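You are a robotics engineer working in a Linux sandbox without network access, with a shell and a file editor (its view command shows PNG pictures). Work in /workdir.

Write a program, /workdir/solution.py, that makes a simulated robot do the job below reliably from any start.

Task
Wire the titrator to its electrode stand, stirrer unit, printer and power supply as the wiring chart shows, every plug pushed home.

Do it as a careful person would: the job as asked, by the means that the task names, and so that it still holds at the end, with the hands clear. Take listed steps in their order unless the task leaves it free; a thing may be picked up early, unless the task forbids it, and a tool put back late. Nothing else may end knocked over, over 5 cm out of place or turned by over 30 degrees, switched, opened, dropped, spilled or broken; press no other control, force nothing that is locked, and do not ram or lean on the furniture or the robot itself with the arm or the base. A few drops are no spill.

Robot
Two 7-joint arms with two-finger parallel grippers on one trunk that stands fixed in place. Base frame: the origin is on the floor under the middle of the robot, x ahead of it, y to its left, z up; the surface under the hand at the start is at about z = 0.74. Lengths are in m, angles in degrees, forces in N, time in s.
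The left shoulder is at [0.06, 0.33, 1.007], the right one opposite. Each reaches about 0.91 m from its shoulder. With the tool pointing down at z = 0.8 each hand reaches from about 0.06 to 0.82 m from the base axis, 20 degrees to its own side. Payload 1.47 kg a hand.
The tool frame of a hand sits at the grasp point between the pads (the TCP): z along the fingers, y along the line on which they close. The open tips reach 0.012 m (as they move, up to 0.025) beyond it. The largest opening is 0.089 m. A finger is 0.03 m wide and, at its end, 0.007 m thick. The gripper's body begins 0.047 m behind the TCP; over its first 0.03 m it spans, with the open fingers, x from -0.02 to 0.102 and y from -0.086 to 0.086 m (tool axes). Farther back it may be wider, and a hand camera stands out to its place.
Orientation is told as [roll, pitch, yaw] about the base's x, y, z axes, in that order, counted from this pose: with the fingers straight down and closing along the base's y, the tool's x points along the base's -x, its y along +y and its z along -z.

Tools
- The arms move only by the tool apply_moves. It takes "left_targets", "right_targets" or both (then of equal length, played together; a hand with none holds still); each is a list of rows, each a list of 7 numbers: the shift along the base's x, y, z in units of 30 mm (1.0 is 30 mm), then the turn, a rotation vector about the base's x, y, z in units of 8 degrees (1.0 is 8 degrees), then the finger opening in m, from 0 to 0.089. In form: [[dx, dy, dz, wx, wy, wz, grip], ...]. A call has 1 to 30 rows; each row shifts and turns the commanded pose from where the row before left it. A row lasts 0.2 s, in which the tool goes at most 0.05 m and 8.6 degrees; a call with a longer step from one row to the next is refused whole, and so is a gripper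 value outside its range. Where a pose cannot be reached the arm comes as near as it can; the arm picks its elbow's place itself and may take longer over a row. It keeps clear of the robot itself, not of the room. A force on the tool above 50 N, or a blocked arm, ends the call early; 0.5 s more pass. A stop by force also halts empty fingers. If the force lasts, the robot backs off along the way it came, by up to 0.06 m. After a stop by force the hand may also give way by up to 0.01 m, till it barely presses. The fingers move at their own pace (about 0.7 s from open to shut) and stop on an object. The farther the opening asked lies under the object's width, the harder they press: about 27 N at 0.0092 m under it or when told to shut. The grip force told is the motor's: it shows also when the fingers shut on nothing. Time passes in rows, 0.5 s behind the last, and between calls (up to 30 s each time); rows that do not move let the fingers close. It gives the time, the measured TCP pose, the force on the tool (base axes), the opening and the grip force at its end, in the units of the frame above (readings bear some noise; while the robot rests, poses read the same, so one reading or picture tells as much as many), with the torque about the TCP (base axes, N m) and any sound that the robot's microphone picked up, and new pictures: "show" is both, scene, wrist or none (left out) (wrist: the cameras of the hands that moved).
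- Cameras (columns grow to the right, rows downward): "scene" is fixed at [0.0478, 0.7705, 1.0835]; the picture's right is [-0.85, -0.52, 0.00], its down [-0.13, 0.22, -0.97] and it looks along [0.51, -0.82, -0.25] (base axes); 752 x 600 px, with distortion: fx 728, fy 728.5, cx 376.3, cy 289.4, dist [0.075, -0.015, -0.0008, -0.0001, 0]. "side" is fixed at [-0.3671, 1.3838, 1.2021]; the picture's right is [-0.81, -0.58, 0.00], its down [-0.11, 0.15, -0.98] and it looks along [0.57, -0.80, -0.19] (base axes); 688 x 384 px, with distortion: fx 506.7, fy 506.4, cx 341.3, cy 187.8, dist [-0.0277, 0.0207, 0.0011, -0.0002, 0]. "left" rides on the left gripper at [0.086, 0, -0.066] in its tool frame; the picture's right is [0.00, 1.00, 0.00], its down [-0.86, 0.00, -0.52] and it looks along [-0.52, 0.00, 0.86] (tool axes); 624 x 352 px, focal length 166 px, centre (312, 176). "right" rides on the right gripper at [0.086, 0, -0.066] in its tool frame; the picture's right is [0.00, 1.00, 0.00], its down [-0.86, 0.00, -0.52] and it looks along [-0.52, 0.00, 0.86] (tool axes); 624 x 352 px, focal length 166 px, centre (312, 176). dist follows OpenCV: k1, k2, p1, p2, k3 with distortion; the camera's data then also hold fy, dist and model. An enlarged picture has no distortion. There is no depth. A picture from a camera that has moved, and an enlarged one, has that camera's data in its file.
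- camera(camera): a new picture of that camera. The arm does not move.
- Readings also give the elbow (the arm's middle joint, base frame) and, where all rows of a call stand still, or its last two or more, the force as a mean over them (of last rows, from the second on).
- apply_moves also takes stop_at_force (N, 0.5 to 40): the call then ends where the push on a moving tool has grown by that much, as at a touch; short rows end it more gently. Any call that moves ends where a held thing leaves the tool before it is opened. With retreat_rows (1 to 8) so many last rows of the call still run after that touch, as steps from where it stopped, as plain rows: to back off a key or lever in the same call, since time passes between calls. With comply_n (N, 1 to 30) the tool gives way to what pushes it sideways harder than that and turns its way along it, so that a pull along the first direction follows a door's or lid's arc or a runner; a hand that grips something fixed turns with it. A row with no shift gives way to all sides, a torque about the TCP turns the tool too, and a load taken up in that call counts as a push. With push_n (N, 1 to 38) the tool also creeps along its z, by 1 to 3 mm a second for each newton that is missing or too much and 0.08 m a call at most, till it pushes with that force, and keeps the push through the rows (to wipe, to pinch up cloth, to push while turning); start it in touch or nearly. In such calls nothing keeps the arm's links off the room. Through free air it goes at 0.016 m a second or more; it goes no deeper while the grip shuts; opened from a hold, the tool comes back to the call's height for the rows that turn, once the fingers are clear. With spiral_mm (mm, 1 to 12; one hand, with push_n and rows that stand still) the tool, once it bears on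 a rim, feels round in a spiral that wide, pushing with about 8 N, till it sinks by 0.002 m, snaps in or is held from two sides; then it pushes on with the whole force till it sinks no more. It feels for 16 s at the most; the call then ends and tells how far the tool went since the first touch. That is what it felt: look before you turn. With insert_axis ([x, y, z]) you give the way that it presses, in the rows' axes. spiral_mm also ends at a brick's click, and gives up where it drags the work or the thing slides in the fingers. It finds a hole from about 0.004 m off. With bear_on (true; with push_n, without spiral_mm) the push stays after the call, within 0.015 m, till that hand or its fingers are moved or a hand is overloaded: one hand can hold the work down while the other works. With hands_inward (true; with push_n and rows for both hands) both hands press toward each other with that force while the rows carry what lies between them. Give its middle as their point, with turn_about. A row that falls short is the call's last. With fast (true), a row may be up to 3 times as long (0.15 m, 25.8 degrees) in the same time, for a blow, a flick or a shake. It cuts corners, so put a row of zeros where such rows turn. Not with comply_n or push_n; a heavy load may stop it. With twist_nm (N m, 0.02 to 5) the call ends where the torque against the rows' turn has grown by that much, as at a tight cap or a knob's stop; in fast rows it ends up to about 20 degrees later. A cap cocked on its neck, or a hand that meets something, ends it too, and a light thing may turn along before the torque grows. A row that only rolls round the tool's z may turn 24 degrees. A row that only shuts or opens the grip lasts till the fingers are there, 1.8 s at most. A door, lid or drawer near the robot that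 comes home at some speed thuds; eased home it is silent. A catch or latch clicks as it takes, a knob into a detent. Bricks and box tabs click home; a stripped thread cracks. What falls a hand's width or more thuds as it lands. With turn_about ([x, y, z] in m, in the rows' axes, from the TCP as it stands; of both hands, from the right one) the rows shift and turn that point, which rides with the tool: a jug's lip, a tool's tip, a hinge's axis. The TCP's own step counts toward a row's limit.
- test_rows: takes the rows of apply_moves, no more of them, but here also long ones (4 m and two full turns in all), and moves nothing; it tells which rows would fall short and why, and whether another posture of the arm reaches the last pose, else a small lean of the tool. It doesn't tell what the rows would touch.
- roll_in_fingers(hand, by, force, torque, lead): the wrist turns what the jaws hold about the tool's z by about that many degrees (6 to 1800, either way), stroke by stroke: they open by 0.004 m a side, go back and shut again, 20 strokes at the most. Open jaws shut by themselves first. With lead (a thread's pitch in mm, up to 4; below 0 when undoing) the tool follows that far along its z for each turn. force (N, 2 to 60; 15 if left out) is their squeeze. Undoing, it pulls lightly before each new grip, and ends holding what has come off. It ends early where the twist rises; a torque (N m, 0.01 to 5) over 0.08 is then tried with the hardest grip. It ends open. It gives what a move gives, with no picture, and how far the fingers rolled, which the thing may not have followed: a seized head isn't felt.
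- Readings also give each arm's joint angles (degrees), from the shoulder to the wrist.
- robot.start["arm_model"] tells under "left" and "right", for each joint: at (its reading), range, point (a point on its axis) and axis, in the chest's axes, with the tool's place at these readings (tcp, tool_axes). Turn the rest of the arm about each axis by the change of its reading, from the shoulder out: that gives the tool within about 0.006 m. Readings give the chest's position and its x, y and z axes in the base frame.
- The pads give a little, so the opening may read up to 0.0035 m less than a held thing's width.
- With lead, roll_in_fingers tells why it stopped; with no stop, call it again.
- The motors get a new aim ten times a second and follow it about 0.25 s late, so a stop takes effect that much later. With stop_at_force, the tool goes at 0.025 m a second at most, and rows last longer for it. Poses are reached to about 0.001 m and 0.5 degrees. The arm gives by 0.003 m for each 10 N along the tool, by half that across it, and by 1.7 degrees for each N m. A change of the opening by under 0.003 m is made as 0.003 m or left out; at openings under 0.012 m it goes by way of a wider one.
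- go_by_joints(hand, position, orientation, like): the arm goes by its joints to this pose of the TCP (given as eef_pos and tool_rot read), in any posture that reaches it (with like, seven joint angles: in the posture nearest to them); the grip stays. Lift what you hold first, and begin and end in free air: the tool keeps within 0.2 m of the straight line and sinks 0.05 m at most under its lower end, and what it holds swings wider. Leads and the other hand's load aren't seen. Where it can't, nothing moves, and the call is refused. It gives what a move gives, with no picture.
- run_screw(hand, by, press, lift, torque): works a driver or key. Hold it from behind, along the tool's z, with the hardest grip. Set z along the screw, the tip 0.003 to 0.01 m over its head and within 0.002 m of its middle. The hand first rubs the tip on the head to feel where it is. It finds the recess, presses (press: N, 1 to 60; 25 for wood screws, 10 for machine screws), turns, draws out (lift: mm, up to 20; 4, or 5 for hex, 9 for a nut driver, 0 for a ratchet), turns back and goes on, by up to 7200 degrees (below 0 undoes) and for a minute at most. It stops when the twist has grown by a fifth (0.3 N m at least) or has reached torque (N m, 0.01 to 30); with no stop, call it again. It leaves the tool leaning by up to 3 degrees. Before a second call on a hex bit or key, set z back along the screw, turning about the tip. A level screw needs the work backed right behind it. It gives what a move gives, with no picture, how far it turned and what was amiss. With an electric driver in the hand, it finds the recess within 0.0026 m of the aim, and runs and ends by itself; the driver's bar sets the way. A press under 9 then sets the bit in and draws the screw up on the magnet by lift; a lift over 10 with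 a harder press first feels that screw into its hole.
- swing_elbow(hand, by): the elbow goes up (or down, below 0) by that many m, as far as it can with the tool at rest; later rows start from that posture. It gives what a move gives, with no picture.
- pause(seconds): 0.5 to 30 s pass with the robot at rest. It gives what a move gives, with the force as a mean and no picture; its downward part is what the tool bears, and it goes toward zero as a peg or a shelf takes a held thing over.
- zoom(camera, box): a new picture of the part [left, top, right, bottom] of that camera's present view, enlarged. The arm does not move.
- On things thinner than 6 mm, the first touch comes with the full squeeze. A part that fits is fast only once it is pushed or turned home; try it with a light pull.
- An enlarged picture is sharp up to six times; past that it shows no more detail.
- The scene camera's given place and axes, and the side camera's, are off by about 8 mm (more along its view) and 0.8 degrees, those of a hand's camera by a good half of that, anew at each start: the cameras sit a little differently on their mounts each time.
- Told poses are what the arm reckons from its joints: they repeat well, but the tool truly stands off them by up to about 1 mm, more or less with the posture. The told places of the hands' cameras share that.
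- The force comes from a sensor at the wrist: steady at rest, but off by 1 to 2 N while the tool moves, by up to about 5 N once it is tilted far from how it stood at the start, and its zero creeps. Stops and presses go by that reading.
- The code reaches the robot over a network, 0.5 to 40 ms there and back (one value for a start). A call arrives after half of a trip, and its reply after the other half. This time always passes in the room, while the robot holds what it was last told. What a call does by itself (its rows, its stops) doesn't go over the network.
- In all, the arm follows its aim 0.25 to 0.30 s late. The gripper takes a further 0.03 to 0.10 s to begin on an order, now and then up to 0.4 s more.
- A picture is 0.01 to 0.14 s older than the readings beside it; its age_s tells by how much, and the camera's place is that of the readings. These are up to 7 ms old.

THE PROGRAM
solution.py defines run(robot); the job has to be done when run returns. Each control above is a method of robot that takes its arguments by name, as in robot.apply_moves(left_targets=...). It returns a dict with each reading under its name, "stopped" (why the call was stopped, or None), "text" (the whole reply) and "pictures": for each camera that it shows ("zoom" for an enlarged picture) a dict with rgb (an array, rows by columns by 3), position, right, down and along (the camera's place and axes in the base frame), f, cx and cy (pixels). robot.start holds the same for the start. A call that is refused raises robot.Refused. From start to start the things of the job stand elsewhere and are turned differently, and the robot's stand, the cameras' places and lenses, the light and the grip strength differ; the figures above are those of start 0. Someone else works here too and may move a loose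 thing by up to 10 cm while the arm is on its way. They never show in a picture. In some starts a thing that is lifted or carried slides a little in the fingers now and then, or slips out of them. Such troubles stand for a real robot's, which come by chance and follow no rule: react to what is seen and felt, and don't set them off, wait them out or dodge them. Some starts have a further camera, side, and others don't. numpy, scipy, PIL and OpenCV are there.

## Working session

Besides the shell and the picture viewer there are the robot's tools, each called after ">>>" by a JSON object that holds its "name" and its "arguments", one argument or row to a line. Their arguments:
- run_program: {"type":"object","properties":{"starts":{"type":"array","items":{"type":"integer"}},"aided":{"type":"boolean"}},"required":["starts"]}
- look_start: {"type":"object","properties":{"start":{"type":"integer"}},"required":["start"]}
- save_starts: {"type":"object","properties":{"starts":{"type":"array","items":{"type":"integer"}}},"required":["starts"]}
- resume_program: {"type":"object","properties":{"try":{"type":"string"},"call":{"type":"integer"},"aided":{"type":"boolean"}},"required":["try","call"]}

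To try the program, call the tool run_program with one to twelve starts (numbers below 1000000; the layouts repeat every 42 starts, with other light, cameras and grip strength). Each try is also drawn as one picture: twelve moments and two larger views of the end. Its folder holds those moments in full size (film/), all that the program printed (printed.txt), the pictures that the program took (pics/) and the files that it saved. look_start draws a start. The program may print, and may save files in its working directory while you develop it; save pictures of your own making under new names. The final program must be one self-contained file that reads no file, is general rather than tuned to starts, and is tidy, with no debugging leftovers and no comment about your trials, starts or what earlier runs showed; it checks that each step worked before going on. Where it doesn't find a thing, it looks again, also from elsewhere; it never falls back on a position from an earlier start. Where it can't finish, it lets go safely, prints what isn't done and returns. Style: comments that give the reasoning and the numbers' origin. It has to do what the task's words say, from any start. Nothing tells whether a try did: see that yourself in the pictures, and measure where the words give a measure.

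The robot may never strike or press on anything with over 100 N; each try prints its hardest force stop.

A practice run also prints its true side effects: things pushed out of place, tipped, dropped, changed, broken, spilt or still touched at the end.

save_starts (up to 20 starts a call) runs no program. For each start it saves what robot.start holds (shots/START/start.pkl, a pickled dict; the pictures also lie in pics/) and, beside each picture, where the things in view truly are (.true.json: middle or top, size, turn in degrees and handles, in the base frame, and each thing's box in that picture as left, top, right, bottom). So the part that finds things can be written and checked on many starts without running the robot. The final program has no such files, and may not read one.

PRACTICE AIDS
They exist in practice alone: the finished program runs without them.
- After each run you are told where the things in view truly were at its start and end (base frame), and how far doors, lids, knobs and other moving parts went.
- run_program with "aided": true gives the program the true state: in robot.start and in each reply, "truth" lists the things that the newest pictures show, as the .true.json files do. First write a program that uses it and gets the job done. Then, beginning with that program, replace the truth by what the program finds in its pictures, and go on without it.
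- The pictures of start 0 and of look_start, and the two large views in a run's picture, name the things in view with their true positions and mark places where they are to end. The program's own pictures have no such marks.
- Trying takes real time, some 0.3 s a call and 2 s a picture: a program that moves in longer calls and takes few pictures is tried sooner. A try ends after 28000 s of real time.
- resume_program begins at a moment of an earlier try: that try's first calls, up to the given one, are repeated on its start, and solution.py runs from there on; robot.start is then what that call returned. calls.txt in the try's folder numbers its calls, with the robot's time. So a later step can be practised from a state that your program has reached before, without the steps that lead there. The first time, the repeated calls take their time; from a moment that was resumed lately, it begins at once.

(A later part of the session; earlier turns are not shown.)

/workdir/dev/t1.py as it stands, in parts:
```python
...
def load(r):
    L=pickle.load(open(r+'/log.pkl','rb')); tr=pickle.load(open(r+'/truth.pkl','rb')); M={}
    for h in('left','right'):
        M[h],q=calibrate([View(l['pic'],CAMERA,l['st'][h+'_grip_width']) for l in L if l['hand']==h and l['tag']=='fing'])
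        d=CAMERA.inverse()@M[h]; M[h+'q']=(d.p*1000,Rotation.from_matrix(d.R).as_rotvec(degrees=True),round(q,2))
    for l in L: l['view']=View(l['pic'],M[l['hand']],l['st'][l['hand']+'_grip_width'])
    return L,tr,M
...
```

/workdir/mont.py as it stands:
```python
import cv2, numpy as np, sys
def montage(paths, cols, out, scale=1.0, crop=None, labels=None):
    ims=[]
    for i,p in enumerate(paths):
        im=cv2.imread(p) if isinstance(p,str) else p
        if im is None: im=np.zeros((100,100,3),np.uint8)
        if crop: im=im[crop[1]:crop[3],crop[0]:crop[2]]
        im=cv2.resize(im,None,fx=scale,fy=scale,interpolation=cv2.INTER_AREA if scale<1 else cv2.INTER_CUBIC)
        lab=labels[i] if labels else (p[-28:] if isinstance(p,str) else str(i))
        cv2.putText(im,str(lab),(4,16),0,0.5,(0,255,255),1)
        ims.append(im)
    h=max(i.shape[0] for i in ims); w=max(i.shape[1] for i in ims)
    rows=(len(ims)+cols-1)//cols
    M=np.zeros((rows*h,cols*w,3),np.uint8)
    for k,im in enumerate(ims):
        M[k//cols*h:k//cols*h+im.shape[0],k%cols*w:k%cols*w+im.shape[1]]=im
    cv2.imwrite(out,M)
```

```bash
cd /workdir && sed -n 1,380p dev/p3_job.py
```

```text
# ---------------------------------------------------------------- the order of the work

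Socket = namedtuple("Socket", "colour unit index")
SOCKETS = [Socket(colour, name, index) for colour, (unit, port) in CHART.items()
           for name, index in ((unit, 0), ("titrator", [p.name for p in UNITS["titrator"].ports].index(port)))]
CORD = 0.43  # a cord's length

# A plug on the bench: its pose, the points of its cord as far as that could be
# followed, and the leads that the cord meets at each.
Loose = namedtuple("Loose", "pose cord meets")


def partner(socket):
    return next(other for other in SOCKETS if other.colour == socket.colour and other != socket)


def cord_between(first, second):
    """About how the stiff cord runs, seen from above: the curve of its length that leaves both plugs straight."""
    t = np.linspace(0, 1, 40)[:, None]
    weights = np.hstack([(1 - t) ** 3, 3 * t * (1 - t) ** 2, 3 * t ** 2 * (1 - t), t ** 3])
    for handle in np.arange(0.04, 0.4, 0.01):
        curve = weights @ np.array([first([-0.025, 0, 0]), first([-handle, 0, 0]),
                                    second([-handle, 0, 0]), second([-0.025, 0, 0])])[:, :2]
        if length(np.diff(curve, axis=0)).sum() > CORD:
            break
    return curve


def best_order(loose, seats):
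    """The order for the loose plugs in which moved cords get least in the way of plugs still to be taken.

    For each socket, `loose` gives its plug on the bench and `seats` that plug's pose when it is home.
    """
    @lru_cache(maxsize=None)
    def covers(socket, partner_lies, target):
        other = partner(socket)
        # Only a cord's first half is foreseeable from this end; it hangs highest there, too.
        curve = cord_between(seats[socket], loose[other].pose if partner_lies else seats[other])[:20]
        return np.max(np.exp(-(length(curve - loose[target].pose.p[:2]) / 0.03) ** 2) * np.linspace(1, 0.5, 20))

    def outward(socket):
        return np.sign(seats[socket].p[1] - seats[partner(socket)].p[1])

    @lru_cache(maxsize=None)
    def disturbs(socket, other):
        beyond = outward(socket) * (seats[socket].p - loose[other].pose.p)[1]
        if other.colour == socket.colour:
            # Carried past its partner, a plug lays the cord across that one and twists it.
            return 2 * np.clip((0.05 - beyond) / 0.05, 0, 1.5)
        if socket.unit == other.unit and outward(socket) != outward(other) and beyond > -0.03:
            # Carried past a plug that comes from the titrator's other side, it shuts that one in.
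            return 3 * min((beyond + 0.03) / 0.04, 1)
        # A loop that is drawn away sweeps along a plug that lies in it, or whose cord soon enters it.
        loop = loose[socket].cord[:, :2].astype(np.float32)
        inside = [np.exp(-k / 8) for k, point in enumerate([loose[other].pose.p, *loose[other].cord[:10]])
                  if cv2.pointPolygonTest(loop, tuple(point[:2]), False) > 0]
        way = abs(seats[socket].p[1] - loose[socket].pose.p[1])
        return 1.5 * max(inside, default=0) * min(0.3 + way / 0.2, 1)

    def risk(socket, left):
        return (sum(covers(moved, partner(moved) in left, socket) for moved in loose if moved not in left)
                + sum(covers(moved, False, socket) for moved in SOCKETS
                      if moved not in loose and partner(moved) in loose and partner(moved) not in left)
                + sum(disturbs(socket, other) for other in left - {socket}))

    @lru_cache(maxsize=None)
    def cheapest(left):
        options = [(risk(socket, left) + cheapest(left - {socket})[0], [socket] + cheapest(left - {socket})[1])
                   for socket in sorted(left)]
        return min(options, default=(0.0, []))

    dbg("plan", cheapest(frozenset(loose))[0], *[s.colour[:3] + ">" + s.unit[:3] for s in cheapest(frozenset(loose))[1]])
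    return cheapest(frozenset(loose))[1]


# ---------------------------------------------------------------- getting at a plug

# The hand on a plug, in the plug's frame. The fingers' links stay 7 mm behind
# the plug's shoulder, and their ends 2 mm over the bench.
GRIP = Pose([-0.011, 0, 0.0205])
LINKS = np.array([0.019, 0, 0.034])  # the links' foremost point, in the hand's frame
FINGERS = 0.025  # how far the fingers' ends reach below the hand
OVER_CORDS = 0.0025  # this much higher, the fingers clear a cord that lies flat
OVER_PLUGS = 0.0125  # and this much, a plug

# Where the fingers come down, from their place on the plug, and how far open. They
# then slide into place, and so push aside any cord that lies across the plug.
Entry = namedtuple("Entry", "ahead left opening")
ENTRIES = [Entry(ahead * MM, left * MM, opening) for opening in (AJAR, NARROW)
           for ahead, left in ((0, 0), (-12, 0), (-24, 0), (-36, 0), (-48, 0), (12, 0), (24, 0), (36, 0),
                               (0, 32), (0, -32))]


def under_fingers(points, pose, opening, spare=0.003):
    """How many of the points lie under or between the fingers (30 by 7 mm) of a hand at that pose."""
    away = np.abs(pose.inverse()(points))
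    return np.sum((away[:, 0] < 0.015 + spare) & (away[:, 1] < opening / 2 + 0.007 + spare))


class Hemmed(Trouble):
    """The fingers cannot get at a plug where it lies."""


# ---------------------------------------------------------------- the job

STIFFNESS = 2500  # N/m: what it takes to bend the arm, as measured in pushing
PUSH_LIMIT = 38  # N: plugs take up to 30, and rub in their ports
TUG_LIMIT = 5  # N: a seated plug comes out at 8
BENCH_DEPTH = 0.27  # from the titrator to just short of the bench's front edge
CARRY_HEIGHT = 0.11  # takes a plug and the fingers over the top of every housing
PLUG_SPACING = 0.042  # leaves room for a finger between two plugs


class Job:
    def __init__(self, robot):
        self.left, self.right = self.hands = Hand(robot, "left"), Hand(robot, "right")
        self.faces = {}  # where each unit's face was last seen
        self.loose = {}  # for each empty socket, where its plug was last seen
        self.leads = {}  # for each colour, points of the bench on which that lead was last seen
        self.done = set()
        self.failures = Counter()
        self.entries_tried = {socket: Counter() for socket in SOCKETS}  # since its plug was last moved
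        self.pinches_tried = Counter()
        self.found_tilted = Counter()
        self.untwistings = 0
        self.unplugged = set()
        self.mistaken = []  # places that looked like a plug only from afar

    def port(self, socket):
        """A port's pose, level: where a plug's shoulder ends up."""
        pose = port_pose(socket.unit, self.faces[socket.unit], socket.index)
        return level(pose.p, pose.heading)

    def seat(self, socket):
        return self.port(socket).moved([-BODY[0] * MM, 0, 0])

    def hands_for(self, socket):
        """Both hands; first the one on the side of the titrator where this lead's unit stands."""
        on_left = self.faces[CHART[socket.colour][0]].p[1] > self.faces["titrator"].p[1]
        return self.hands if on_left else self.hands[::-1]

    def take_turn(self, hand, inward=False):
        (self.right if hand is self.left else self.left).park()
        if hand.parked or hand.turns_inward != inward:
            hand.wind(inward)

    def hand_for(self, socket, pose, *later):
        """Makes ready a hand whose wrist can turn to that pose on the bench, and that reaches the later ones."""
        for inward in (False, True):
            for hand in self.hands_for(socket):
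                way = hand.outward * (-1 if inward else 1)
                # Wound inward, an arm is at ease only on its own side; else it reaches well across.
                if pose.heading * way > -80 and pose.p[1] * hand.outward > (0.15 if inward else -0.25):
                    hand.park()
                    self.take_turn(hand, inward)
                    if hand.reaches(pose.raised(0.15), pose, pose.moved(turn=[0, 0, -5 * way]), *later):
                        return hand
        raise Hemmed(f"the {socket.colour} plug is out of reach")

    def room_before(self, point):
        """How far a point lies in front of the unit that is nearest to it sideways, and that unit."""
        local = {name: face.inverse()(point) for name, face in self.faces.items()}
        nearest = min(local, key=lambda name: abs(local[name][1]) - UNITS[name].width * MM / 2)
        return -local[nearest][0], UNITS[nearest]

    def on_open_bench(self, point):
        # Nearer to a unit than 12 mm is its shadow.
        return 0.012 < self.room_before(point)[0] and self.faces["titrator"].p[0] - point[0] < BENCH_DEPTH

    def spots(self, near, reach):
        """Places for a plug's axis, well clear of units and bench edge, up to `reach` left and right of a point."""
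        return np.array([[self.faces["titrator"].p[0] - before, near[1] + aside, BENCH + BODY[2] * MM]
                         for before in np.arange(0.09, 0.205, 0.01) for aside in np.arange(-reach, reach + MM, 0.01)])

    def free_spot(self, socket, spots, wanted):
        """For a socket's plug, the one of these places that is near the wanted one and clear of other leads."""
        taken = np.vstack([self.other_end(socket)(np.outer(np.arange(-0.06, 0.03, 0.01), [1, 0, 0])),
                           *(points for colour, points in self.leads.items() if colour != socket.colour)])
        body = np.outer([-0.02, 0, 0.02], [1, 0, 0])
        room = np.array([length(taken[:, None] - spot - body).min(initial=0.03) for spot in spots])
        taut = np.maximum(length(spots - self.other_end(socket).p) - (CORD - 0.1), 0)
        return spots[np.argmax(room - taut - 0.25 * length(spots - wanted))]

    def other_end(self, socket):
        """The pose of the plug at the other end of this socket's lead."""
        other = partner(socket)
        return self.loose[other].pose if other in self.loose else self.seat(other)

    def cord_side(self, socket):
        """1 if the cord leads to the left from this socket, else -1."""
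        return np.copysign(1, self.other_end(socket).p[1] - self.port(socket).p[1])

    def clear_of_units(self, pose):
        """Whether the fingers and the gripper's body have room at that pose."""
        outline = along_lines([((16, -24, -24), (16, 24, -24), 3), ((-16, -24, -24), (-16, 24, -24), 3),
                               ((19, -30, 10), (19, 30, 10), 3), ((-19, -30, 10), (-19, 30, 10), 3),
                               ((20, -66, 47), (20, 66, 47), 9), ((-20, -66, 47), (-20, 66, 47), 2),
                               ((-102, -35, 47), (-102, 35, 47), 3)])[0]
        for point in pose(outline):
            room, unit = self.room_before(point)
            if room < 0.004 and point[2] < BENCH + (unit.height + 3) * MM:
                return False
        return True

    # ------------------------------------------------------------ looking round

    def survey(self):
        """Calibrates the hands' cameras and finds the units."""
        sightings = []
        for look, (x, y, z) in enumerate(((0.38, 0.17, 0.92), (0.33, 0.3, 0.94), (0.43, 0.1, 0.95))):
            for hand in self.hands:
                self.take_turn(hand)
                if look == 0:
                    hand.calibrate()
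                hand.opening = WIDE
                hand.move(level([x, y * hand.outward, z], 0).moved(turn=[0, -35, 0]))
                for aside in (0, 0.3):
                    spot = level([x + 0.19, (y + aside) * hand.outward, BENCH + PORT_HEIGHT * MM], 0)
                    sightings += search_faces(hand.look(spot.p, 2), list(UNITS), spot, 0.16, 0.25, 27)
            named = name_faces(in_one_row(sightings))
            self.faces = {name: sighting.pose for name, sighting in named.items()}
            dbg("survey", *[x for n, s in named.items() for x in (n[:3], s.score, s.pose)])
            # A face in plain view scores 0.65 and more, a chance match up to 0.55.
            if sum(sighting.score > 0.6 for sighting in named.values()) == len(UNITS):
                break
        if len(self.faces) < len(UNITS):
            raise Trouble("not found: " + ", ".join(set(UNITS) - set(self.faces)))

    def plugs_in(self, view, colour, masks, middle, reach):
        """The plugs of a colour that lie within `reach` of a point, as (score, pose), best first."""
        size = int(2 * reach / MM)
        return find_plugs(view, colour, masks, middle[:2] - reach, (size, size), self.on_open_bench)

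    def follow(self, view, colour, masks, pose):
        cord = trace_cord(view, colour, masks, pose, 45)
        meets = leads_along(view, colour, masks, cord)
        # Beyond the bench, the dark floor looks like the black lead.
        return Loose(pose, cord, [met if self.on_open_bench(point) else set() for point, met in zip(cord, meets)])

    def look_for_plugs(self, shift):
        """Each hand looks down on its half of the bench, for the plugs of the empty sockets."""
        middle = self.faces["titrator"].p
        found = {colour: [] for colour in CHART}
        self.leads = {colour: np.zeros((0, 3)) for colour in CHART}
        for hand in sorted(self.hands, key=lambda hand: hand.parked):
            hand.opening = AJAR
            if hand.turns_inward:
                hand.wind(False)
            hand.move(level([middle[0] - 0.13 + shift[0], middle[1] + (0.2 + shift[1]) * hand.outward, 1.0], 0))
            # The upper part of the picture, short of the fingers, shows the bench from the front edge to the units.
            view = hand.look(hand.pose([-0.12, 0, -0.26]), 1.7)
            masks = colour_masks(view)
            for colour in CHART:
                points = view.on_plane(np.argwhere(masks[colour] > 0.5)[::5, ::-1], BENCH)
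                self.leads[colour] = np.vstack([self.leads[colour], points[middle[0] - points[:, 0] < BENCH_DEPTH]])
                for score, pose in self.plugs_in(view, colour, masks, view.hand.p, 0.4):
                    # Of two pictures of a plug, the one that sees it more from above counts.
                    score -= 0.2 * max(abs(pose.p[1] - view.camera.p[1]) - 0.2, 0) / 0.15
                    score -= 0.15 * sum(c == colour and length(pose.p - p) < 0.015 for c, p in self.mistaken)
                    found[colour].append((score, self.follow(view, colour, masks, pose)))
        before, self.loose = self.loose, {}
        for colour, candidates in found.items():
            plugs = []
            for score, plug in sorted(candidates, key=lambda candidate: -candidate[0]):
                if score > 0.45 and all(length(plug.pose.p - other.pose.p) > 0.02 for other in plugs):
                    plugs.append(plug)
            dbg("  plugs", colour, *[x for s, p in sorted(candidates, key=lambda c: -c[0])[:4] if s > 0.4 for x in (s, p.pose, len(p.cord))])
            empty = sorted((s for s in SOCKETS if s.colour == colour and s not in self.done),
                           key=lambda s: self.port(s).p[1])
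            plugs = plugs[:len(empty)]
            if len(plugs) == 1:
                empty.sort(key=lambda s: length((before[s].pose if s in before else self.port(s)).p - plugs[0].pose.p))
            # The left plug goes to the left socket: crossed over, the stiff cord stands up in a loop.
            leftward = rotation([0, 0, 90]) @ sum((plug.pose.R[:, 0] for plug in plugs), np.array([0.5, 0, 0]))
            self.loose.update(zip(empty, sorted(plugs, key=lambda plug: plug.pose.p @ leftward)))

    def look_down_on(self, hand, point, zoom):
        """A picture from straight above a point, where nothing is displaced by its height."""
        hand.opening = AJAR
        hand.move(level([point[0] - hand.mount.p[0], point[1], 1.0], 0))
        view = hand.look(point, zoom)
        return view, colour_masks(view)

    def viewpoint(self, socket, side):
        """The hand's pose for a look at a port: above and before it, and to its left if `side` is 1."""
        return self.port(socket).moved([-0.08, 0.055 * side, 0.09], [0, -30, 0])

    def find_face(self, hand, socket, side, move):
        """Finds a socket's unit anew, from that side or else the other; gives the view."""
        name = socket.unit
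        for pose in (self.viewpoint(socket, side), self.viewpoint(socket, -side)):
            move(pose)
            face = self.faces[name]
            # The second, wider search is for a unit that someone has moved.
            for zoom, names, reach, turn in ((2.2 if name == "titrator" else 3, [name], 0.03, 12),
                                             (1.4, list(UNITS), 0.12, 30)):
                view = hand.look(face.p, zoom)
                # Faces look alike when plugs hide their print, but none stands in another's place.
                sightings = [s for s in search_faces(view, names, face, reach, reach, turn)
                             if not any(overlap(s, other, self.faces[other]) for other in UNITS if other != s.name)]
                sighting = name_faces(sightings).get(name)
                if sighting:
                    pose, quality = fit_face(view, name, sighting.pose)
                    dbg("  face", name, sighting.score, "fit", face.inverse() @ pose, quality)
                    if quality > 0.7:
                        self.faces[name] = pose
                        return view
        raise Trouble(f"the {name} is not to be seen")

    # ------------------------------------------------------------ freeing a plug

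    def uppermost(self, pair):
        """For each place where two plugs' cords cross, from the plugs on, the socket of the upper one."""
        def inner_crossings(cords):
            return crossings(*(cord[:28] for cord in cords))  # farther on is the loop's other end

        plugs = [self.loose[socket] for socket in pair]
        places = inner_crossings(plug.cord for plug in plugs)
        if not places:
            return []
        hand = self.hands_for(pair[0])[0]
        self.take_turn(hand)
        # The picture reaches 0.09 m toward the robot from its aim, and 0.14 m away.
        nearest = min((plugs[0].cord[int(place[0])] for place in places), key=lambda point: point[0])
        view, masks = self.look_down_on(hand, 0.7 * nearest + 0.15 * (plugs[0].pose.p + plugs[1].pose.p), 2.3)
        cords = [trace_cord(view, socket.colour, masks, plug.pose, 28) for socket, plug in zip(pair, plugs)]
        k = int(pair[0].colour == "black")  # a gap shows best in a bright cord
        return [pair[1 - k if passes_under(view, masks[pair[k].colour], cords[k], place[k]) else k]
                for place in inner_crossings(cords)]

    def untwisting_move(self):
        """The next move toward parting two linked leads, as a socket and a pose for its plug, or None.

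        Leads can lie linked like the rings of a chain, and those of the titrator's opposite sides
        are too short to be plugged in so. Seen from their inner plugs, the cords are twisted
        once round: lifting the plug of the upper cord over the other undoes half of that turn.
        """
        if self.untwistings >= 7 or any(socket.unit == "titrator" for socket in self.done):
            return None
        inner = [socket for socket in self.loose if socket.unit == "titrator"]
        for pair in itertools.product(*([s for s in inner if self.hands_for(s)[0] is hand] for hand in self.hands)):
            uppers = self.uppermost(pair)
            swapped = self.loose[pair[0]].pose.p[1] < self.loose[pair[1]].pose.p[1]
            dbg("  uppers", *uppers, "swapped", swapped)
            if len(set(uppers[:2])) == 2 or (len(uppers) == 1 and swapped):
                self.untwistings += 1
                socket, lower = uppers[0], pair[pair[0] == uppers[0]]
                passed = self.loose[lower].pose
                way, gap = np.sign(passed.p[1] - self.loose[socket].pose.p[1]), PLUG_SPACING
                # Both plugs will pass beyond the lower one's place, so its lead's other end makes room first.
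                if not swapped and partner(lower) in self.loose:
                    if way * (self.other_end(lower).p - passed.p)[1] < 2.5 * PLUG_SPACING:
                        socket, gap = partner(lower), 3 * PLUG_SPACING
                spots = self.spots(passed.p + [0, way * (gap + 0.03), 0], 0.03)
                spot = self.free_spot(socket, spots, passed.p + [0, way * gap, 0])
                return socket, level(spot, np.clip(passed.heading, -25, 25))
        return None

    def entangled(self, socket, plug, among):
        """For how many steps from its plug a cord may be wound round a lead of the titrator's other side.

        Lifted over such a lead, the plug might link the two: it has to be drawn through first.
        Only the leads count whose titrator end is `among` these sockets.
        """
        others = {s.colour for s in among if s.unit == "titrator" and self.hands_for(s) != self.hands_for(socket)}
        steps = [k + 1 for k, met in enumerate(plug.meets[:25]) if met & others]
        return max(steps, default=0) if socket.unit == "titrator" else 0

    def choose_pinch(self, hand, socket):
        """Where to pinch a plug's cord, just past any tangle, and where to draw it: two poses of the hand."""
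        colour, plug = socket.colour, self.loose[socket]
        middle = plug.cord[min(self.entangled(socket, plug, SOCKETS) + 5, len(plug.cord) - 1)]
        view, masks = self.look_down_on(hand, middle, 2)
        plug = self.follow(view, colour, masks, plug.pose)
        wound = self.entangled(socket, plug, SOCKETS)
        clutter = clutter_round(view, colour, masks, plug.pose, plug.cord[:wound + 18])
        pinches = []
        for k in range(2, min(wound + 15, len(plug.cord) - 1)):
```

```bash
cd /workdir && sed -n 380,750p dev/p3_job.py
```

```text
        for k in range(2, min(wound + 15, len(plug.cord) - 1)):
            run = plug.cord[k + 1] - plug.cord[k - 1]
            # Of the two headings along the cord, the one that the wrist turns to.
            heading = ((np.degrees(np.arctan2(run[1], run[0])) * hand.outward + 30) % 180 - 30) * hand.outward
            pose = level([*plug.cord[k, :2], BENCH + FINGERS], heading)
            if self.clear_of_units(pose) and self.on_open_bench(pose.p):
                cost = (under_fingers(clutter.all, pose, NARROW) + 4 * k + 500 * (k < wound + 2)
                        + 60 * self.pinches_tried[socket, k // 3])
                pinches.append((cost, k, pose))
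        if not pinches:
            raise Trouble(f"the {colour} cord is not to be got at")
        cost, k, pose = min(pinches)
        self.pinches_tried[socket, k // 3] += 1
        # Far enough for the plug (50 mm long) to pass the tangle; not so far that the cord pulls at its other end.
        spots = self.spots(pose.p, 0.24)
        short = np.abs(length(spots - plug.cord[wound if wound < k else 0]) - k * CORD_STEP - 0.07)
        taut = np.maximum(length(spots - self.other_end(socket)([-0.06, 0, 0])) - (CORD - k * CORD_STEP - 0.06), 0)
        goal = spots[np.argmin(short + 5 * taut + 0.4 * length(spots - pose.p))]
        dbg("DRAW", hand.side, socket, plug.pose, "wound", wound, "at", k, "cost", cost, pose, "to", goal * 1e3)
        return pose, Pose([*goal[:2], pose.p[2]], pose.R)

    def draw_free(self, socket):
        """Pinches a plug's cord where that lies free, and draws the plug away by it."""
        hand = self.hands_for(socket)[0]
        hand.park()
        self.take_turn(hand)
        self.entries_tried[socket].clear()
        pinch, goal = self.choose_pinch(hand, socket)
        hand.opening = NARROW
        hand.move(pinch.raised(0.15))
        hand.check_at(pinch.raised(0.15))
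        hand.move(pinch.raised(0.06))
        try:
            if hand.move(pinch.raised(0.004), step=0.005, stop_at_force=3):
                hand.nudge(-0.006 * UP, stop_at_force=3)
            dbg("  down", pinch.inverse() @ hand.pose, bool(hand.reply["stopped"]))
            if hand.is_at(pinch, 0.006):
                hand.set_opening(0)
                dbg("  pinched", hand.width * 1e3)
                hand.move(hand.pose.raised(0.012), goal.raised(0.012), goal.raised(0.004), step=0.012, stop_at_force=3)
                dbg("  drawn", hand.pose, hand.width * 1e3, (hand.reply["stopped"] or "")[:60])
                # Back the way it came: a loop that is stretched round a finger would cling and be torn up with it.
                hand.set_opening(NARROW)
                hand.move(hand.pose.raised(0.015), pinch.raised(0.04), step=0.012, stop_at_force=3)
        finally:
            self.let_go(hand)

    # ------------------------------------------------------------ taking a plug

    def look_closer(self, hand, socket):
        """A loose plug's pose, and the clutter round it."""
        colour, plug = socket.colour, self.loose[socket].pose
        view, masks = self.look_down_on(hand, plug.p, 3)
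        for score, guess in self.plugs_in(view, colour, masks, plug.p, 0.04):
            if length(guess.p - plug.p) < 0.02:
                seen, quality = fit_lying(view, colour, guess, 2.5)
                dbg("  above", score, plug.inverse() @ seen, quality)
                if score > 0.45 and quality > 0.3 and abs((plug.inverse() @ seen).heading) < 45:
                    return seen, clutter_round(view, colour, masks, seen, trace_cord(view, colour, masks, seen, 8))
        self.mistaken.append((colour, plug.p))
        raise Trouble(f"the {colour} plug is not where it was seen")

    def choose_entry(self, socket, plug, clutter):
        """The way for the fingers to a plug that is least cluttered; one that has failed counts less."""
        def start(entry):
            return plug.moved([entry.ahead, entry.left, 0]) @ GRIP

        def is_open(entry):
            return all(self.clear_of_units(pose) and under_fingers(clutter.solid, pose, entry.opening, 0) < 20
                       for pose in (start(entry), plug @ GRIP))

        def cost(entry):
            # A cord right across the fingers' way counts about 200; the simpler of two free ways wins.
            return (under_fingers(clutter.all, start(entry), entry.opening) + 70 * self.entries_tried[socket][entry[:2]]
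                    + 500 * abs(entry.ahead) + 1500 * abs(entry.left) + 8 * (entry.opening < AJAR))

        entry = min(filter(is_open, ENTRIES), key=cost, default=None)
        dbg("  entry", entry and np.array(entry) * 1e3, entry and under_fingers(clutter.all, start(entry), entry.opening), "direct", under_fingers(clutter.all, plug @ GRIP, AJAR), "solid", under_fingers(clutter.solid, plug @ GRIP, NARROW, 0))
        if entry is None:
            raise Hemmed(f"there is no room beside the {socket.colour} plug")
        self.entries_tried[socket][entry[:2]] += 1
        return entry

    def hover_over(self, hand, colour, plug):
        """From close by, with the fingers just over any hanging cord: the plug's exact pose."""
        hand.move((plug @ GRIP).raised(0.15))
        hand.check_at((plug @ GRIP).raised(0.15))
        hand.move((plug @ GRIP).raised(0.05), step=0.02)
        view = hand.look(plug.p, 3.3)
        seen, quality = fit_lying(view, colour, plug, 7)
        dbg("  hover", plug.inverse() @ seen, quality)
        if quality > 0.5:
            return seen
        # It may lie tilted or half hidden, and still be there.
        for score, guess in self.plugs_in(view, colour, colour_masks(view), plug.p, 0.04):
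            if score > 0.45 and length(guess.p - plug.p) < 0.012:
                return Pose(guess.p, plug.R)
        raise Trouble(f"the {colour} plug has moved")

    def grasp(self, hand, socket):
        """Takes hold of a socket's plug on the bench; gives its pose in the hand."""
        colour = socket.colour
        plug, clutter = self.look_closer(hand, socket)
        entry = self.choose_entry(socket, plug, clutter)
        cluttered = under_fingers(clutter.all, plug @ GRIP, AJAR) > 10
        nose_covered = np.sum(length(clutter.all - plug([0.015, 0, 0])) < 0.016) > 10
        plug = self.hover_over(hand, colour, plug)
        final = (plug @ GRIP).raised(OVER_CORDS * cluttered)
        beside = final.moved([entry.ahead, entry.left, 0])
        hand.opening = entry.opening
        hand.move(beside.raised(0.05))
        sweep = OVER_PLUGS - OVER_CORDS * cluttered if entry.left else 0
        hand.move(beside.raised(sweep), final.raised(sweep), final, step=0.005, stop_at_force=6)
        dbg("  down", final.inverse() @ hand.pose, bool(hand.reply["stopped"]))
        if not hand.is_at(final, 0.004):
            raise Trouble(f"the fingers met something beside the {colour} plug")
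        hand.set_opening(0)
        dbg("  width", hand.width * 1e3, Pose((hand.pose.inverse() @ plug).p * [1, 0, 1]))
        # Any width but the plug's own, flat or on its side, means a plug on edge or a cord pinched too.
        if min(abs(hand.width - 2 * MM * BODY[1:])) > 0.8 * MM:
            raise Trouble(f"the {colour} plug is not squarely in the fingers")
        self.entries_tried[socket].clear()
        hold = Pose((hand.pose.inverse() @ plug).p * [1, 0, 1])
        if entry.ahead < 0 or nose_covered:
            # Backward along the bench first: that takes the plug's nose out from under the cord.
            self.carry(hand, hand.pose.moved([-0.04, 0, 0.004]))
        return hold

    def carry(self, hand, *targets):
        """Moves with a plug in the hand, and stops if its cord catches or it meets something."""
        for target in targets:
            # A cord that slips off the fingers ends a call, too, with the plug still held.
            while not hand.move(target, step=0.012, stop_at_force=TUG_LIMIT) and hand.holding:
                if "left the tool" not in hand.reply["stopped"]:
                    raise Trouble("the plug or its cord caught on something")
            if not hand.holding:
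                raise Trouble("the plug slipped out of the fingers")
            hand.check_at(target)

    def lay_down(self, hand, hold, pose):
        """Brings the held plug to that pose on the bench, over whatever lies between."""
        target = pose @ hold.inverse()
        dbg("  lay down", pose)
        height = max(hand.pose.p[2], target.p[2] + 0.07)
        hand.move(Pose([*hand.pose.p[:2], height], hand.pose.R), step=0.012, stop_at_force=TUG_LIMIT)
        hand.move(Pose([*target.p[:2], height], target.R), step=0.012, stop_at_force=TUG_LIMIT)
        # Let go of just over the bench, a plug on its side is turned flat by its twisted cord.
        above = 0.015 if hand.on_its_side else 0
        hand.move(Pose([*hand.pose.p[:2], target.p[2] + above], hand.pose.R), step=0.008, stop_at_force=TUG_LIMIT)
        hand.set_opening(0.036)  # swung round by its cord, the plug wedges in less than its diagonal

    def put_aside(self, hand, socket, hold):
        """Lays the held plug before its socket, where it can be taken properly."""
        # The nearer its other end, the less the stiff cord swings the plug round; so nearer each time.
        wanted = self.seat(socket)([-0.1, 0.04 * self.cord_side(socket) * min(self.failures[socket] + 1, 3), 0])
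        self.lay_down(hand, hold, Pose(self.free_spot(socket, self.spots(hand.pose(hold.p), 0.08), wanted)))

    def let_go(self, hand):
        if hand.opening < NARROW:
            hand.set_opening(NARROW)
        hand.move(hand.pose.raised(0.05), step=0.012, stop_at_force=TUG_LIMIT)
        hand.move(Pose([*hand.pose.p[:2], max(hand.pose.p[2], 0.92)], hand.pose.R))

    # ------------------------------------------------------------ plugging in

    def aim(self, socket, hold, depth):
        """The hand's pose with the plug's tip that deep in its port (before it, if below 0)."""
        reach = (BODY[0] + TIPS[socket.colour].length) * MM
        return self.port(socket).moved([depth - reach, 0, 0]) @ hold.inverse()

    def tip(self, hand, socket, hold):
        """Where the tip's end is, in the port's frame."""
        reach = (BODY[0] + TIPS[socket.colour].length) * MM
        return (self.port(socket).inverse() @ hand.pose @ hold)([reach, 0, 0])

    def check_hold(self, view, socket, hold, slack):
        """The held plug's pose in the hand as a picture shows it, if the plug can be pushed in so."""
        hold, quality = fit_held(view, socket.colour, hold, slack)
        dbg("  hold", view.opening * 1e3, hold, quality)
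        # The links have to stay behind the plug's shoulder, and a third of its body between the fingers.
        if quality < 0.45 or hold.inverse()(LINKS)[0] > (BODY[0] - 0.5) * MM or hold.p[0] > 0.02:
            raise Trouble(f"the {socket.colour} plug has slid in the fingers")
        # A large pitch is measured up to 4 degrees short, which can jam the tip. If it won't get less, it is risked.
        if abs(hold.R[2, 0]) > np.sin(np.radians(5)):
            self.found_tilted[socket] += 1
            if self.found_tilted[socket] % 4 in (1, 2):
                raise Trouble(f"the {socket.colour} plug is tilted in the fingers")
        return hold

    def line_up(self, hand, socket, hold):
        """Sees plug and port in one picture, so that the camera's errors cancel; gives the hold and if that worked."""
        colour, name = socket.colour, socket.unit
        # A little too low, the tip leaves the hole in view.
        self.carry(hand, self.aim(socket, hold, -0.025).raised(0.02), self.aim(socket, hold, -0.014).raised(-0.004))
        view = hand.look(hand.pose(hold([BODY[0] * MM, 0, 0])), 3.2)
        # Carried, a plug keeps its place between the fingers, but its cord may pull its tail down.
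        hold = self.check_hold(view, socket, hold, (0.5 * MM, 0.5 * MM, 4))
        guess = self.port(socket)
        place, quality = fit_port(view, colour, guess, view.hand @ hold)
        dbg("  lineup face", Pose(guess.inverse()(place)), quality)
        if quality > 0.4:
            self.faces[name] = level(self.faces[name].p + place - guess.p, guess.heading)
        return hold, quality > 0.4

    def push_home(self, hand, socket, hold):
        """Pushes the plug into its port; tells whether it snapped in."""
        for _ in range(3):
            hand.move(self.aim(socket, hold, -0.004), step=0.004, stop_at_force=TUG_LIMIT)
            if length(self.tip(hand, socket, hold)[1:]) < 0.5 * MM:
                break
        if not hand.is_at(self.aim(socket, hold, -0.004), 0.0025):
            return False
        axes, zero, upright = self.port(socket).R, hand.force, self.aim(socket, hold, 0)
        tip = TIPS[socket.colour].length * MM
        hand.nudge(axes @ [0.004 + tip, 0, 0], stop_at_force=2.5)
        dbg("  touch", self.tip(hand, socket, hold) * 1e3, (hand.force - zero) @ axes)
        told, push, rise = hand.pose, 0, 0
        # A light unit slides first, till the rail behind the units holds it.
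        while not hand.heard("snap") and hand.holding and push < PUSH_LIMIT and self.tip(hand, socket, hold)[0] < 0.16:
            # The bent arm strays and tilts, so each step also yields sideways and rights the hand.
            across = np.clip(0.6 * ((hand.force - zero) @ axes)[1:] / STIFFNESS, -1.5 * MM, 1.5 * MM)
            shift = axes @ [0.004 if rise < 1.5 and push < 25 else 0.002, *across]
            turn = np.clip(0.7 * turn_between(hand.pose, upright), -1, 1)
            told = Pose(told.p + shift, rotation(turn) @ told.R) if hand.nudge(shift, turn) else hand.pose
            dbg("    push", self.tip(hand, socket, hold) * 1e3, (hand.force - zero) @ axes, "SNAP" * hand.heard("snap"))
            rise = -(hand.force - zero) @ axes[:, 0] - push
            push += rise
        snapped = hand.heard("snap")
        # Told to be where it is, the arm unbends without moving the plug.
        hand.nudge(hand.pose.p - told.p, turn_between(told, hand.pose))
        dbg("    eased", self.tip(hand, socket, hold) * 1e3, (hand.force - zero) @ axes)
        # Home, the tip reckons 2.5 mm deeper than it is long.
        slid = self.tip(hand, socket, hold)[0] - (tip + 0.0025 if snapped else 0)
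        dbg("  pushed", snapped, push, "slid", slid * 1e3)
        self.faces[socket.unit] = self.faces[socket.unit].moved([max(slid, 0), 0, 0])
        return snapped

    def plug_in(self, hand, socket, hold):
        """Plugs in what the hand has just taken; failing that, lays it where it can be taken properly."""
        colour = socket.colour
        side = self.cord_side(socket)  # from there, the plug and the fingers hide the least of the face
        try:
            if hand.on_its_side and len(TIPS[colour].section) == 2:  # a round tip goes in either way
                raise Trouble(f"the {colour} plug lies on its side")
            if not hand.reaches(hand.pose.raised(CARRY_HEIGHT), self.viewpoint(socket, side),
                                self.aim(socket, hold, -0.025), self.aim(socket, hold, 0.03)):
                raise Trouble(f"the {colour} plug has to be taken anew")
            self.carry(hand, hand.pose.raised(CARRY_HEIGHT))
            hold = self.check_hold(hand.look(hand.pose(hold.p), 4), socket, hold, (4 * MM, 1 * MM, 3))
            for _ in range(2):
                self.find_face(hand, socket, side, lambda pose: self.carry(hand, pose))
                hold, seen = self.line_up(hand, socket, hold)
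                if seen and self.push_home(hand, socket, hold):
                    self.done.add(socket)
                    return
                hand.move(Pose(hand.pose.p - 0.03 * self.port(socket).R[:, 0], hand.pose.R), step=0.004)
                self.carry(hand, hand.pose.raised(0.03))
                if seen:  # a push that misses turns the plug in the fingers
                    break
            raise Trouble(f"the {colour} plug does not go home")
        finally:
            if hand.holding and socket not in self.done:
                self.put_aside(hand, socket, hold)

    def take(self, socket, goal=None):
        """Takes a socket's plug off the bench and plugs it in, or lays it at the goal."""
        plug = self.loose[socket]
        dbg("CONNECT", socket, plug.pose, "failures", self.failures[socket], "wound", self.entangled(socket, plug, self.done), "goal", goal)
        try:
            # The crossing may be a harmless one, so it is given up on after a few tugs.
            wound = self.entangled(socket, plug, self.done) and self.failures[socket] % 6 < 4
            if wound or sum(self.entries_tried[socket].values()) >= 2:
                raise Hemmed(f"the {socket.colour} plug lies badly")
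            hand = self.hand_for(socket, plug.pose @ GRIP, *([(goal @ GRIP).raised(0.07)] if goal else []))
            try:
                hold = self.grasp(hand, socket)
                if goal:
                    self.lay_down(hand, hold, goal)
                else:
                    self.plug_in(hand, socket, hold)
            finally:
                self.let_go(hand)
        except Hemmed:
            self.draw_free(socket)
            raise

    def next_socket(self):
        order = best_order(self.loose, {socket: self.seat(socket) for socket in SOCKETS})
        # A plug that is entangled or keeps failing waits: moving the others may free it.
        return min(order, key=lambda s: (self.failures[s] // 3, self.entangled(s, self.loose[s], self.done) > 0))

    # ------------------------------------------------------------ checking

    def unplug(self, hand, socket, out):
        """Pulls out a plug that stands so far out of its seat. It is plugged in anew, as only the snap is proof."""
        self.unplugged.add(socket)
        grip = self.seat(socket).moved([-out, 0, 0]) @ GRIP
        hand.opening = NARROW
        hand.move(grip.moved([-0.02, 0, 0.07]))
        hand.check_at(grip.moved([-0.02, 0, 0.07]))
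        try:
            if hand.move(grip.raised(0.04), grip, step=0.005, stop_at_force=3):
                hand.set_opening(0)
                hand.move(grip.moved([-0.03, 0, 0]), step=0.004, stop_at_force=20)
                dbg("  pulled", hand.width * 1e3, grip.inverse() @ hand.pose, hand.heard("pop"))
                # Such a plug is askew in the fingers, too; taken off the bench it is level.
                self.put_aside(hand, socket, GRIP.inverse())
        finally:
            self.let_go(hand)

    def inspect(self, socket):
        """Tells whether a socket's plug is seen to be home; one that stands part way out is pulled out."""
        hand = self.hands_for(socket)[0]
        self.take_turn(hand)
        self.done.discard(socket)
        # Flush plugs measure up to 0.5 mm out, those short of their catch 3.5 mm and more.
        # Between lie those that a tug at the cord has set askew: they get one more try.
        limit = 2.7 * MM if socket in self.unplugged else 1.2 * MM
        gaps = []
        for side in (0.5, -0.5, 1):
            hand.opening = WIDE
            view = self.find_face(hand, socket, side, hand.move)
            out, quality = fit_seated(view, socket.colour, self.seat(socket))
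            dbg("  inspect", socket, out * 1e3, quality)
            if quality > 0.4 and out < limit:
                self.done.add(socket)
                return True
            if quality > 0.3:
                gaps.append(out)
        if len(gaps) >= 2:
            self.unplug(hand, socket, np.median(gaps))
        return False

    def attempt(self, step, socket, *more):
        """Does a step for a socket; where that fails, a later round starts afresh."""
        try:
            return step(socket, *more)
        except Trouble as trouble:
            dbg("TROUBLE", trouble)
            self.failures[socket] += 1
            return False

    def work(self):
        self.survey()
        shifts = itertools.cycle([(-0.03, 0.12), (0.04, -0.06), (-0.06, 0.04)])
        shift = (0, 0)
        for _ in range(36):  # a round for each of the eight plugs, and plenty for mishaps
            self.look_for_plugs(shift)
            shift = (0, 0)
            if self.loose:
                self.attempt(self.take, *(self.untwisting_move() or [self.next_socket()]))
            if not self.loose or len(self.done) == len(SOCKETS):
                shift = next(shifts)  # a plug that is missing is looked for from elsewhere
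                in_turn = sorted(SOCKETS, key=lambda s: (self.hands_for(s)[0].side, self.port(s).p[1]))
                if all([self.attempt(self.inspect, socket) for socket in in_turn]):
                    return


def run(robot):
    job = Job(robot)
    try:
        job.work()
    except (Trouble, robot.Refused) as trouble:
        print("Stopped:", trouble)
    for hand in job.hands:
        hand.park()
    for socket in SOCKETS:
        if socket not in job.done:
            print(f"Not done: the {socket.colour} lead is not plugged into the {socket.unit}.")
```

```bash
cd /workdir && python3 - <<'E'
import pickle
c=pickle.load(open('runs/026_start92/calls.pkl','rb'))
print(type(c),len(c))
for i in range(238,247):
    x=c[i]
    print(i,type(x), x.keys() if hasattr(x,'keys') else len(x))
E
cat dev/devlog.py; cat dev/rp.py; ls runs/026_start92; sed -n 236,252p runs/026_start92/calls.txt
```

```text
<class 'list'> 1067
238 <class 'tuple'> 3
239 <class 'tuple'> 3
240 <class 'tuple'> 3
241 <class 'tuple'> 3
242 <class 'tuple'> 3
243 <class 'tuple'> 3
244 <class 'tuple'> 3
245 <class 'tuple'> 3
246 <class 'tuple'> 3


# ---- development only: records every call
import pickle as _pk, time as _tm, traceback as _tb
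np.set_printoptions(precision=2, suppress=True, linewidth=220)
class _Log:
    def __init__(s, robot):
        s._r = robot; s.start = robot.start; s.Refused = robot.Refused; s.log = [('start', {}, robot.start)]
    def __getattr__(s, name):
        def call(**kw):
            try: r = getattr(s._r, name)(**kw)
            except s._r.Refused as e:
                s.log.append((name, kw, ('refused', str(e)))); raise
            s.log.append((name, kw, r)); return r
        return call
_run = run
LOG = None
def N(): return '[%d]' % (len(LOG.log) - 1)
def fmt(p): return '[%.1f %.1f %.1f|%.1f %.1f %.1f]' % (*(p.p * 1e3), *Rotation.from_matrix(p.R).as_rotvec(degrees=True))
DBG = []
def dbg(*a):
    DBG.append(' '.join([N()] + [fmt(x) if isinstance(x, Pose) else '%.2f' % x if isinstance(x, (float, np.floating)) else x.colour[:3] + '>' + x.unit[:3] if isinstance(x, Socket) else str(x) for x in a]))
def run(robot):
    global LOG
    LOG = _Log(robot); t0 = _tm.time()
    try: _run(LOG)
    except Exception: print(_tb.format_exc())
    finally:
        DBG.append('calls %d real %.0f' % (len(LOG.log), _tm.time() - t0))
        import re
        open('dbg.txt', 'w').write(re.sub(' +', ' ', '\n'.join(DBG)).replace('[ ', '[').replace(' ]', ']') + '\n')
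        _pk.dump(LOG.log, open('calls.pkl', 'wb'))
"""offline access to a recorded run"""
import sys,glob,pickle,time; sys.path.insert(0,'dev'); sys.path.insert(0,'.')
import p1_vision as V; V.dbg=lambda *a:None
from p1_vision import *
from mont import montage
np.set_printoptions(precision=2,suppress=True,linewidth=220)
def fmt(p): return '%s %s' % (p.p * 1e3, Rotation.from_matrix(p.R).as_rotvec(degrees=True))
def tface(t): return level([*t['centre'][:2],BENCH+.046],t['yaw']+90).moved([-.07,0,0])
class Rec:
    def __init__(s,run):
        if not run.startswith('runs/'): run='runs/'+run
        s.run=run; s.log=pickle.load(open(run+'/calls.pkl','rb')); s.mount={}
        for h in('left','right'):
            s.mount[h]=CAMERA
            idx=[i for i,(n,kw,r) in enumerate(s.log) if n=='zoom' and kw['camera']==h][:2]
            if idx: s.mount[h]=calibrate([s.view(i) for i in idx])[0]
    def st(s,i):
        while not(isinstance(s.log[i][2],dict) and 'left_grip_width' in s.log[i][2]): i-=1
        return s.log[i][2]
    def pics(s): return [i for i,(n,kw,r) in enumerate(s.log) if n in('zoom','camera')]
    def view(s,i):
        n,kw,r=s.log[i]; h=kw['camera']
        return View(r['pictures']['zoom' if n=='zoom' else h],s.mount[h],s.st(i)[h+'_grip_width'])
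    def truth(s,i,name): return [t for t in s.log[i][2].get('truth') or [] if t['name']==name]
def img(v,s=1): return cv2.resize(v.rgb[...,::-1].astype(np.uint8),None,fx=s,fy=s,interpolation=cv2.INTER_CUBIC)
def draw(v,c,pose,im,col=(0,255,0),s=1):
    for cloud in PARTS[c]:
        h=cv2.convexHull((v.project(pose(cloud))*s+(s-1)/2).astype(np.float32))
        cv2.polylines(im,[(h*16).round().astype(np.int32)],True,col,1,cv2.LINE_AA,4)
def drawface(v,n,pose,im,col=(255,0,255),s=1):
    for pts in (along_lines(rectangle(0,*label_frame(n),2.5))[0],along_lines([l for p,y in zip(UNITS[n].ports,port_offsets(n)) for l in hole_rim(p.fits,y,3)])[0]):
        for u in v.project(pose(pts))*s+(s-1)/2: cv2.circle(im,tuple((u*16).round().astype(int)),12,col,-1,cv2.LINE_AA,4)
if __name__=='__main__':
    R=Rec(sys.argv[1]); idx=eval(sys.argv[2]) if len(sys.argv)>2 else R.pics(); sc=float(sys.argv[3]) if len(sys.argv)>3 else 1
    idx=[i for i in idx if i in R.pics()]
    montage([img(R.view(i)) for i in idx],int(3/sc),'v/m1.png',sc,labels=idx)
calls.pkl
calls.txt
dbg.txt
film
film.png
pics
printed.txt
solution.py
236 445.8 s zoom
237 448.5 s apply_moves
238 450.2 s apply_moves
239 450.2 s zoom
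240 450.9 s apply_moves
241 455.1 s apply_moves
242 456.7 s apply_moves
243 457.4 s apply_moves
244 458.0 s apply_moves
245 458.6 s apply_moves
246 459.5 s apply_moves
247 459.5 s zoom
248 462.9 s apply_moves
249 462.9 s zoom
250 466.8 s apply_moves
251 470.1 s apply_moves
252 471.4 s go_by_joints
```

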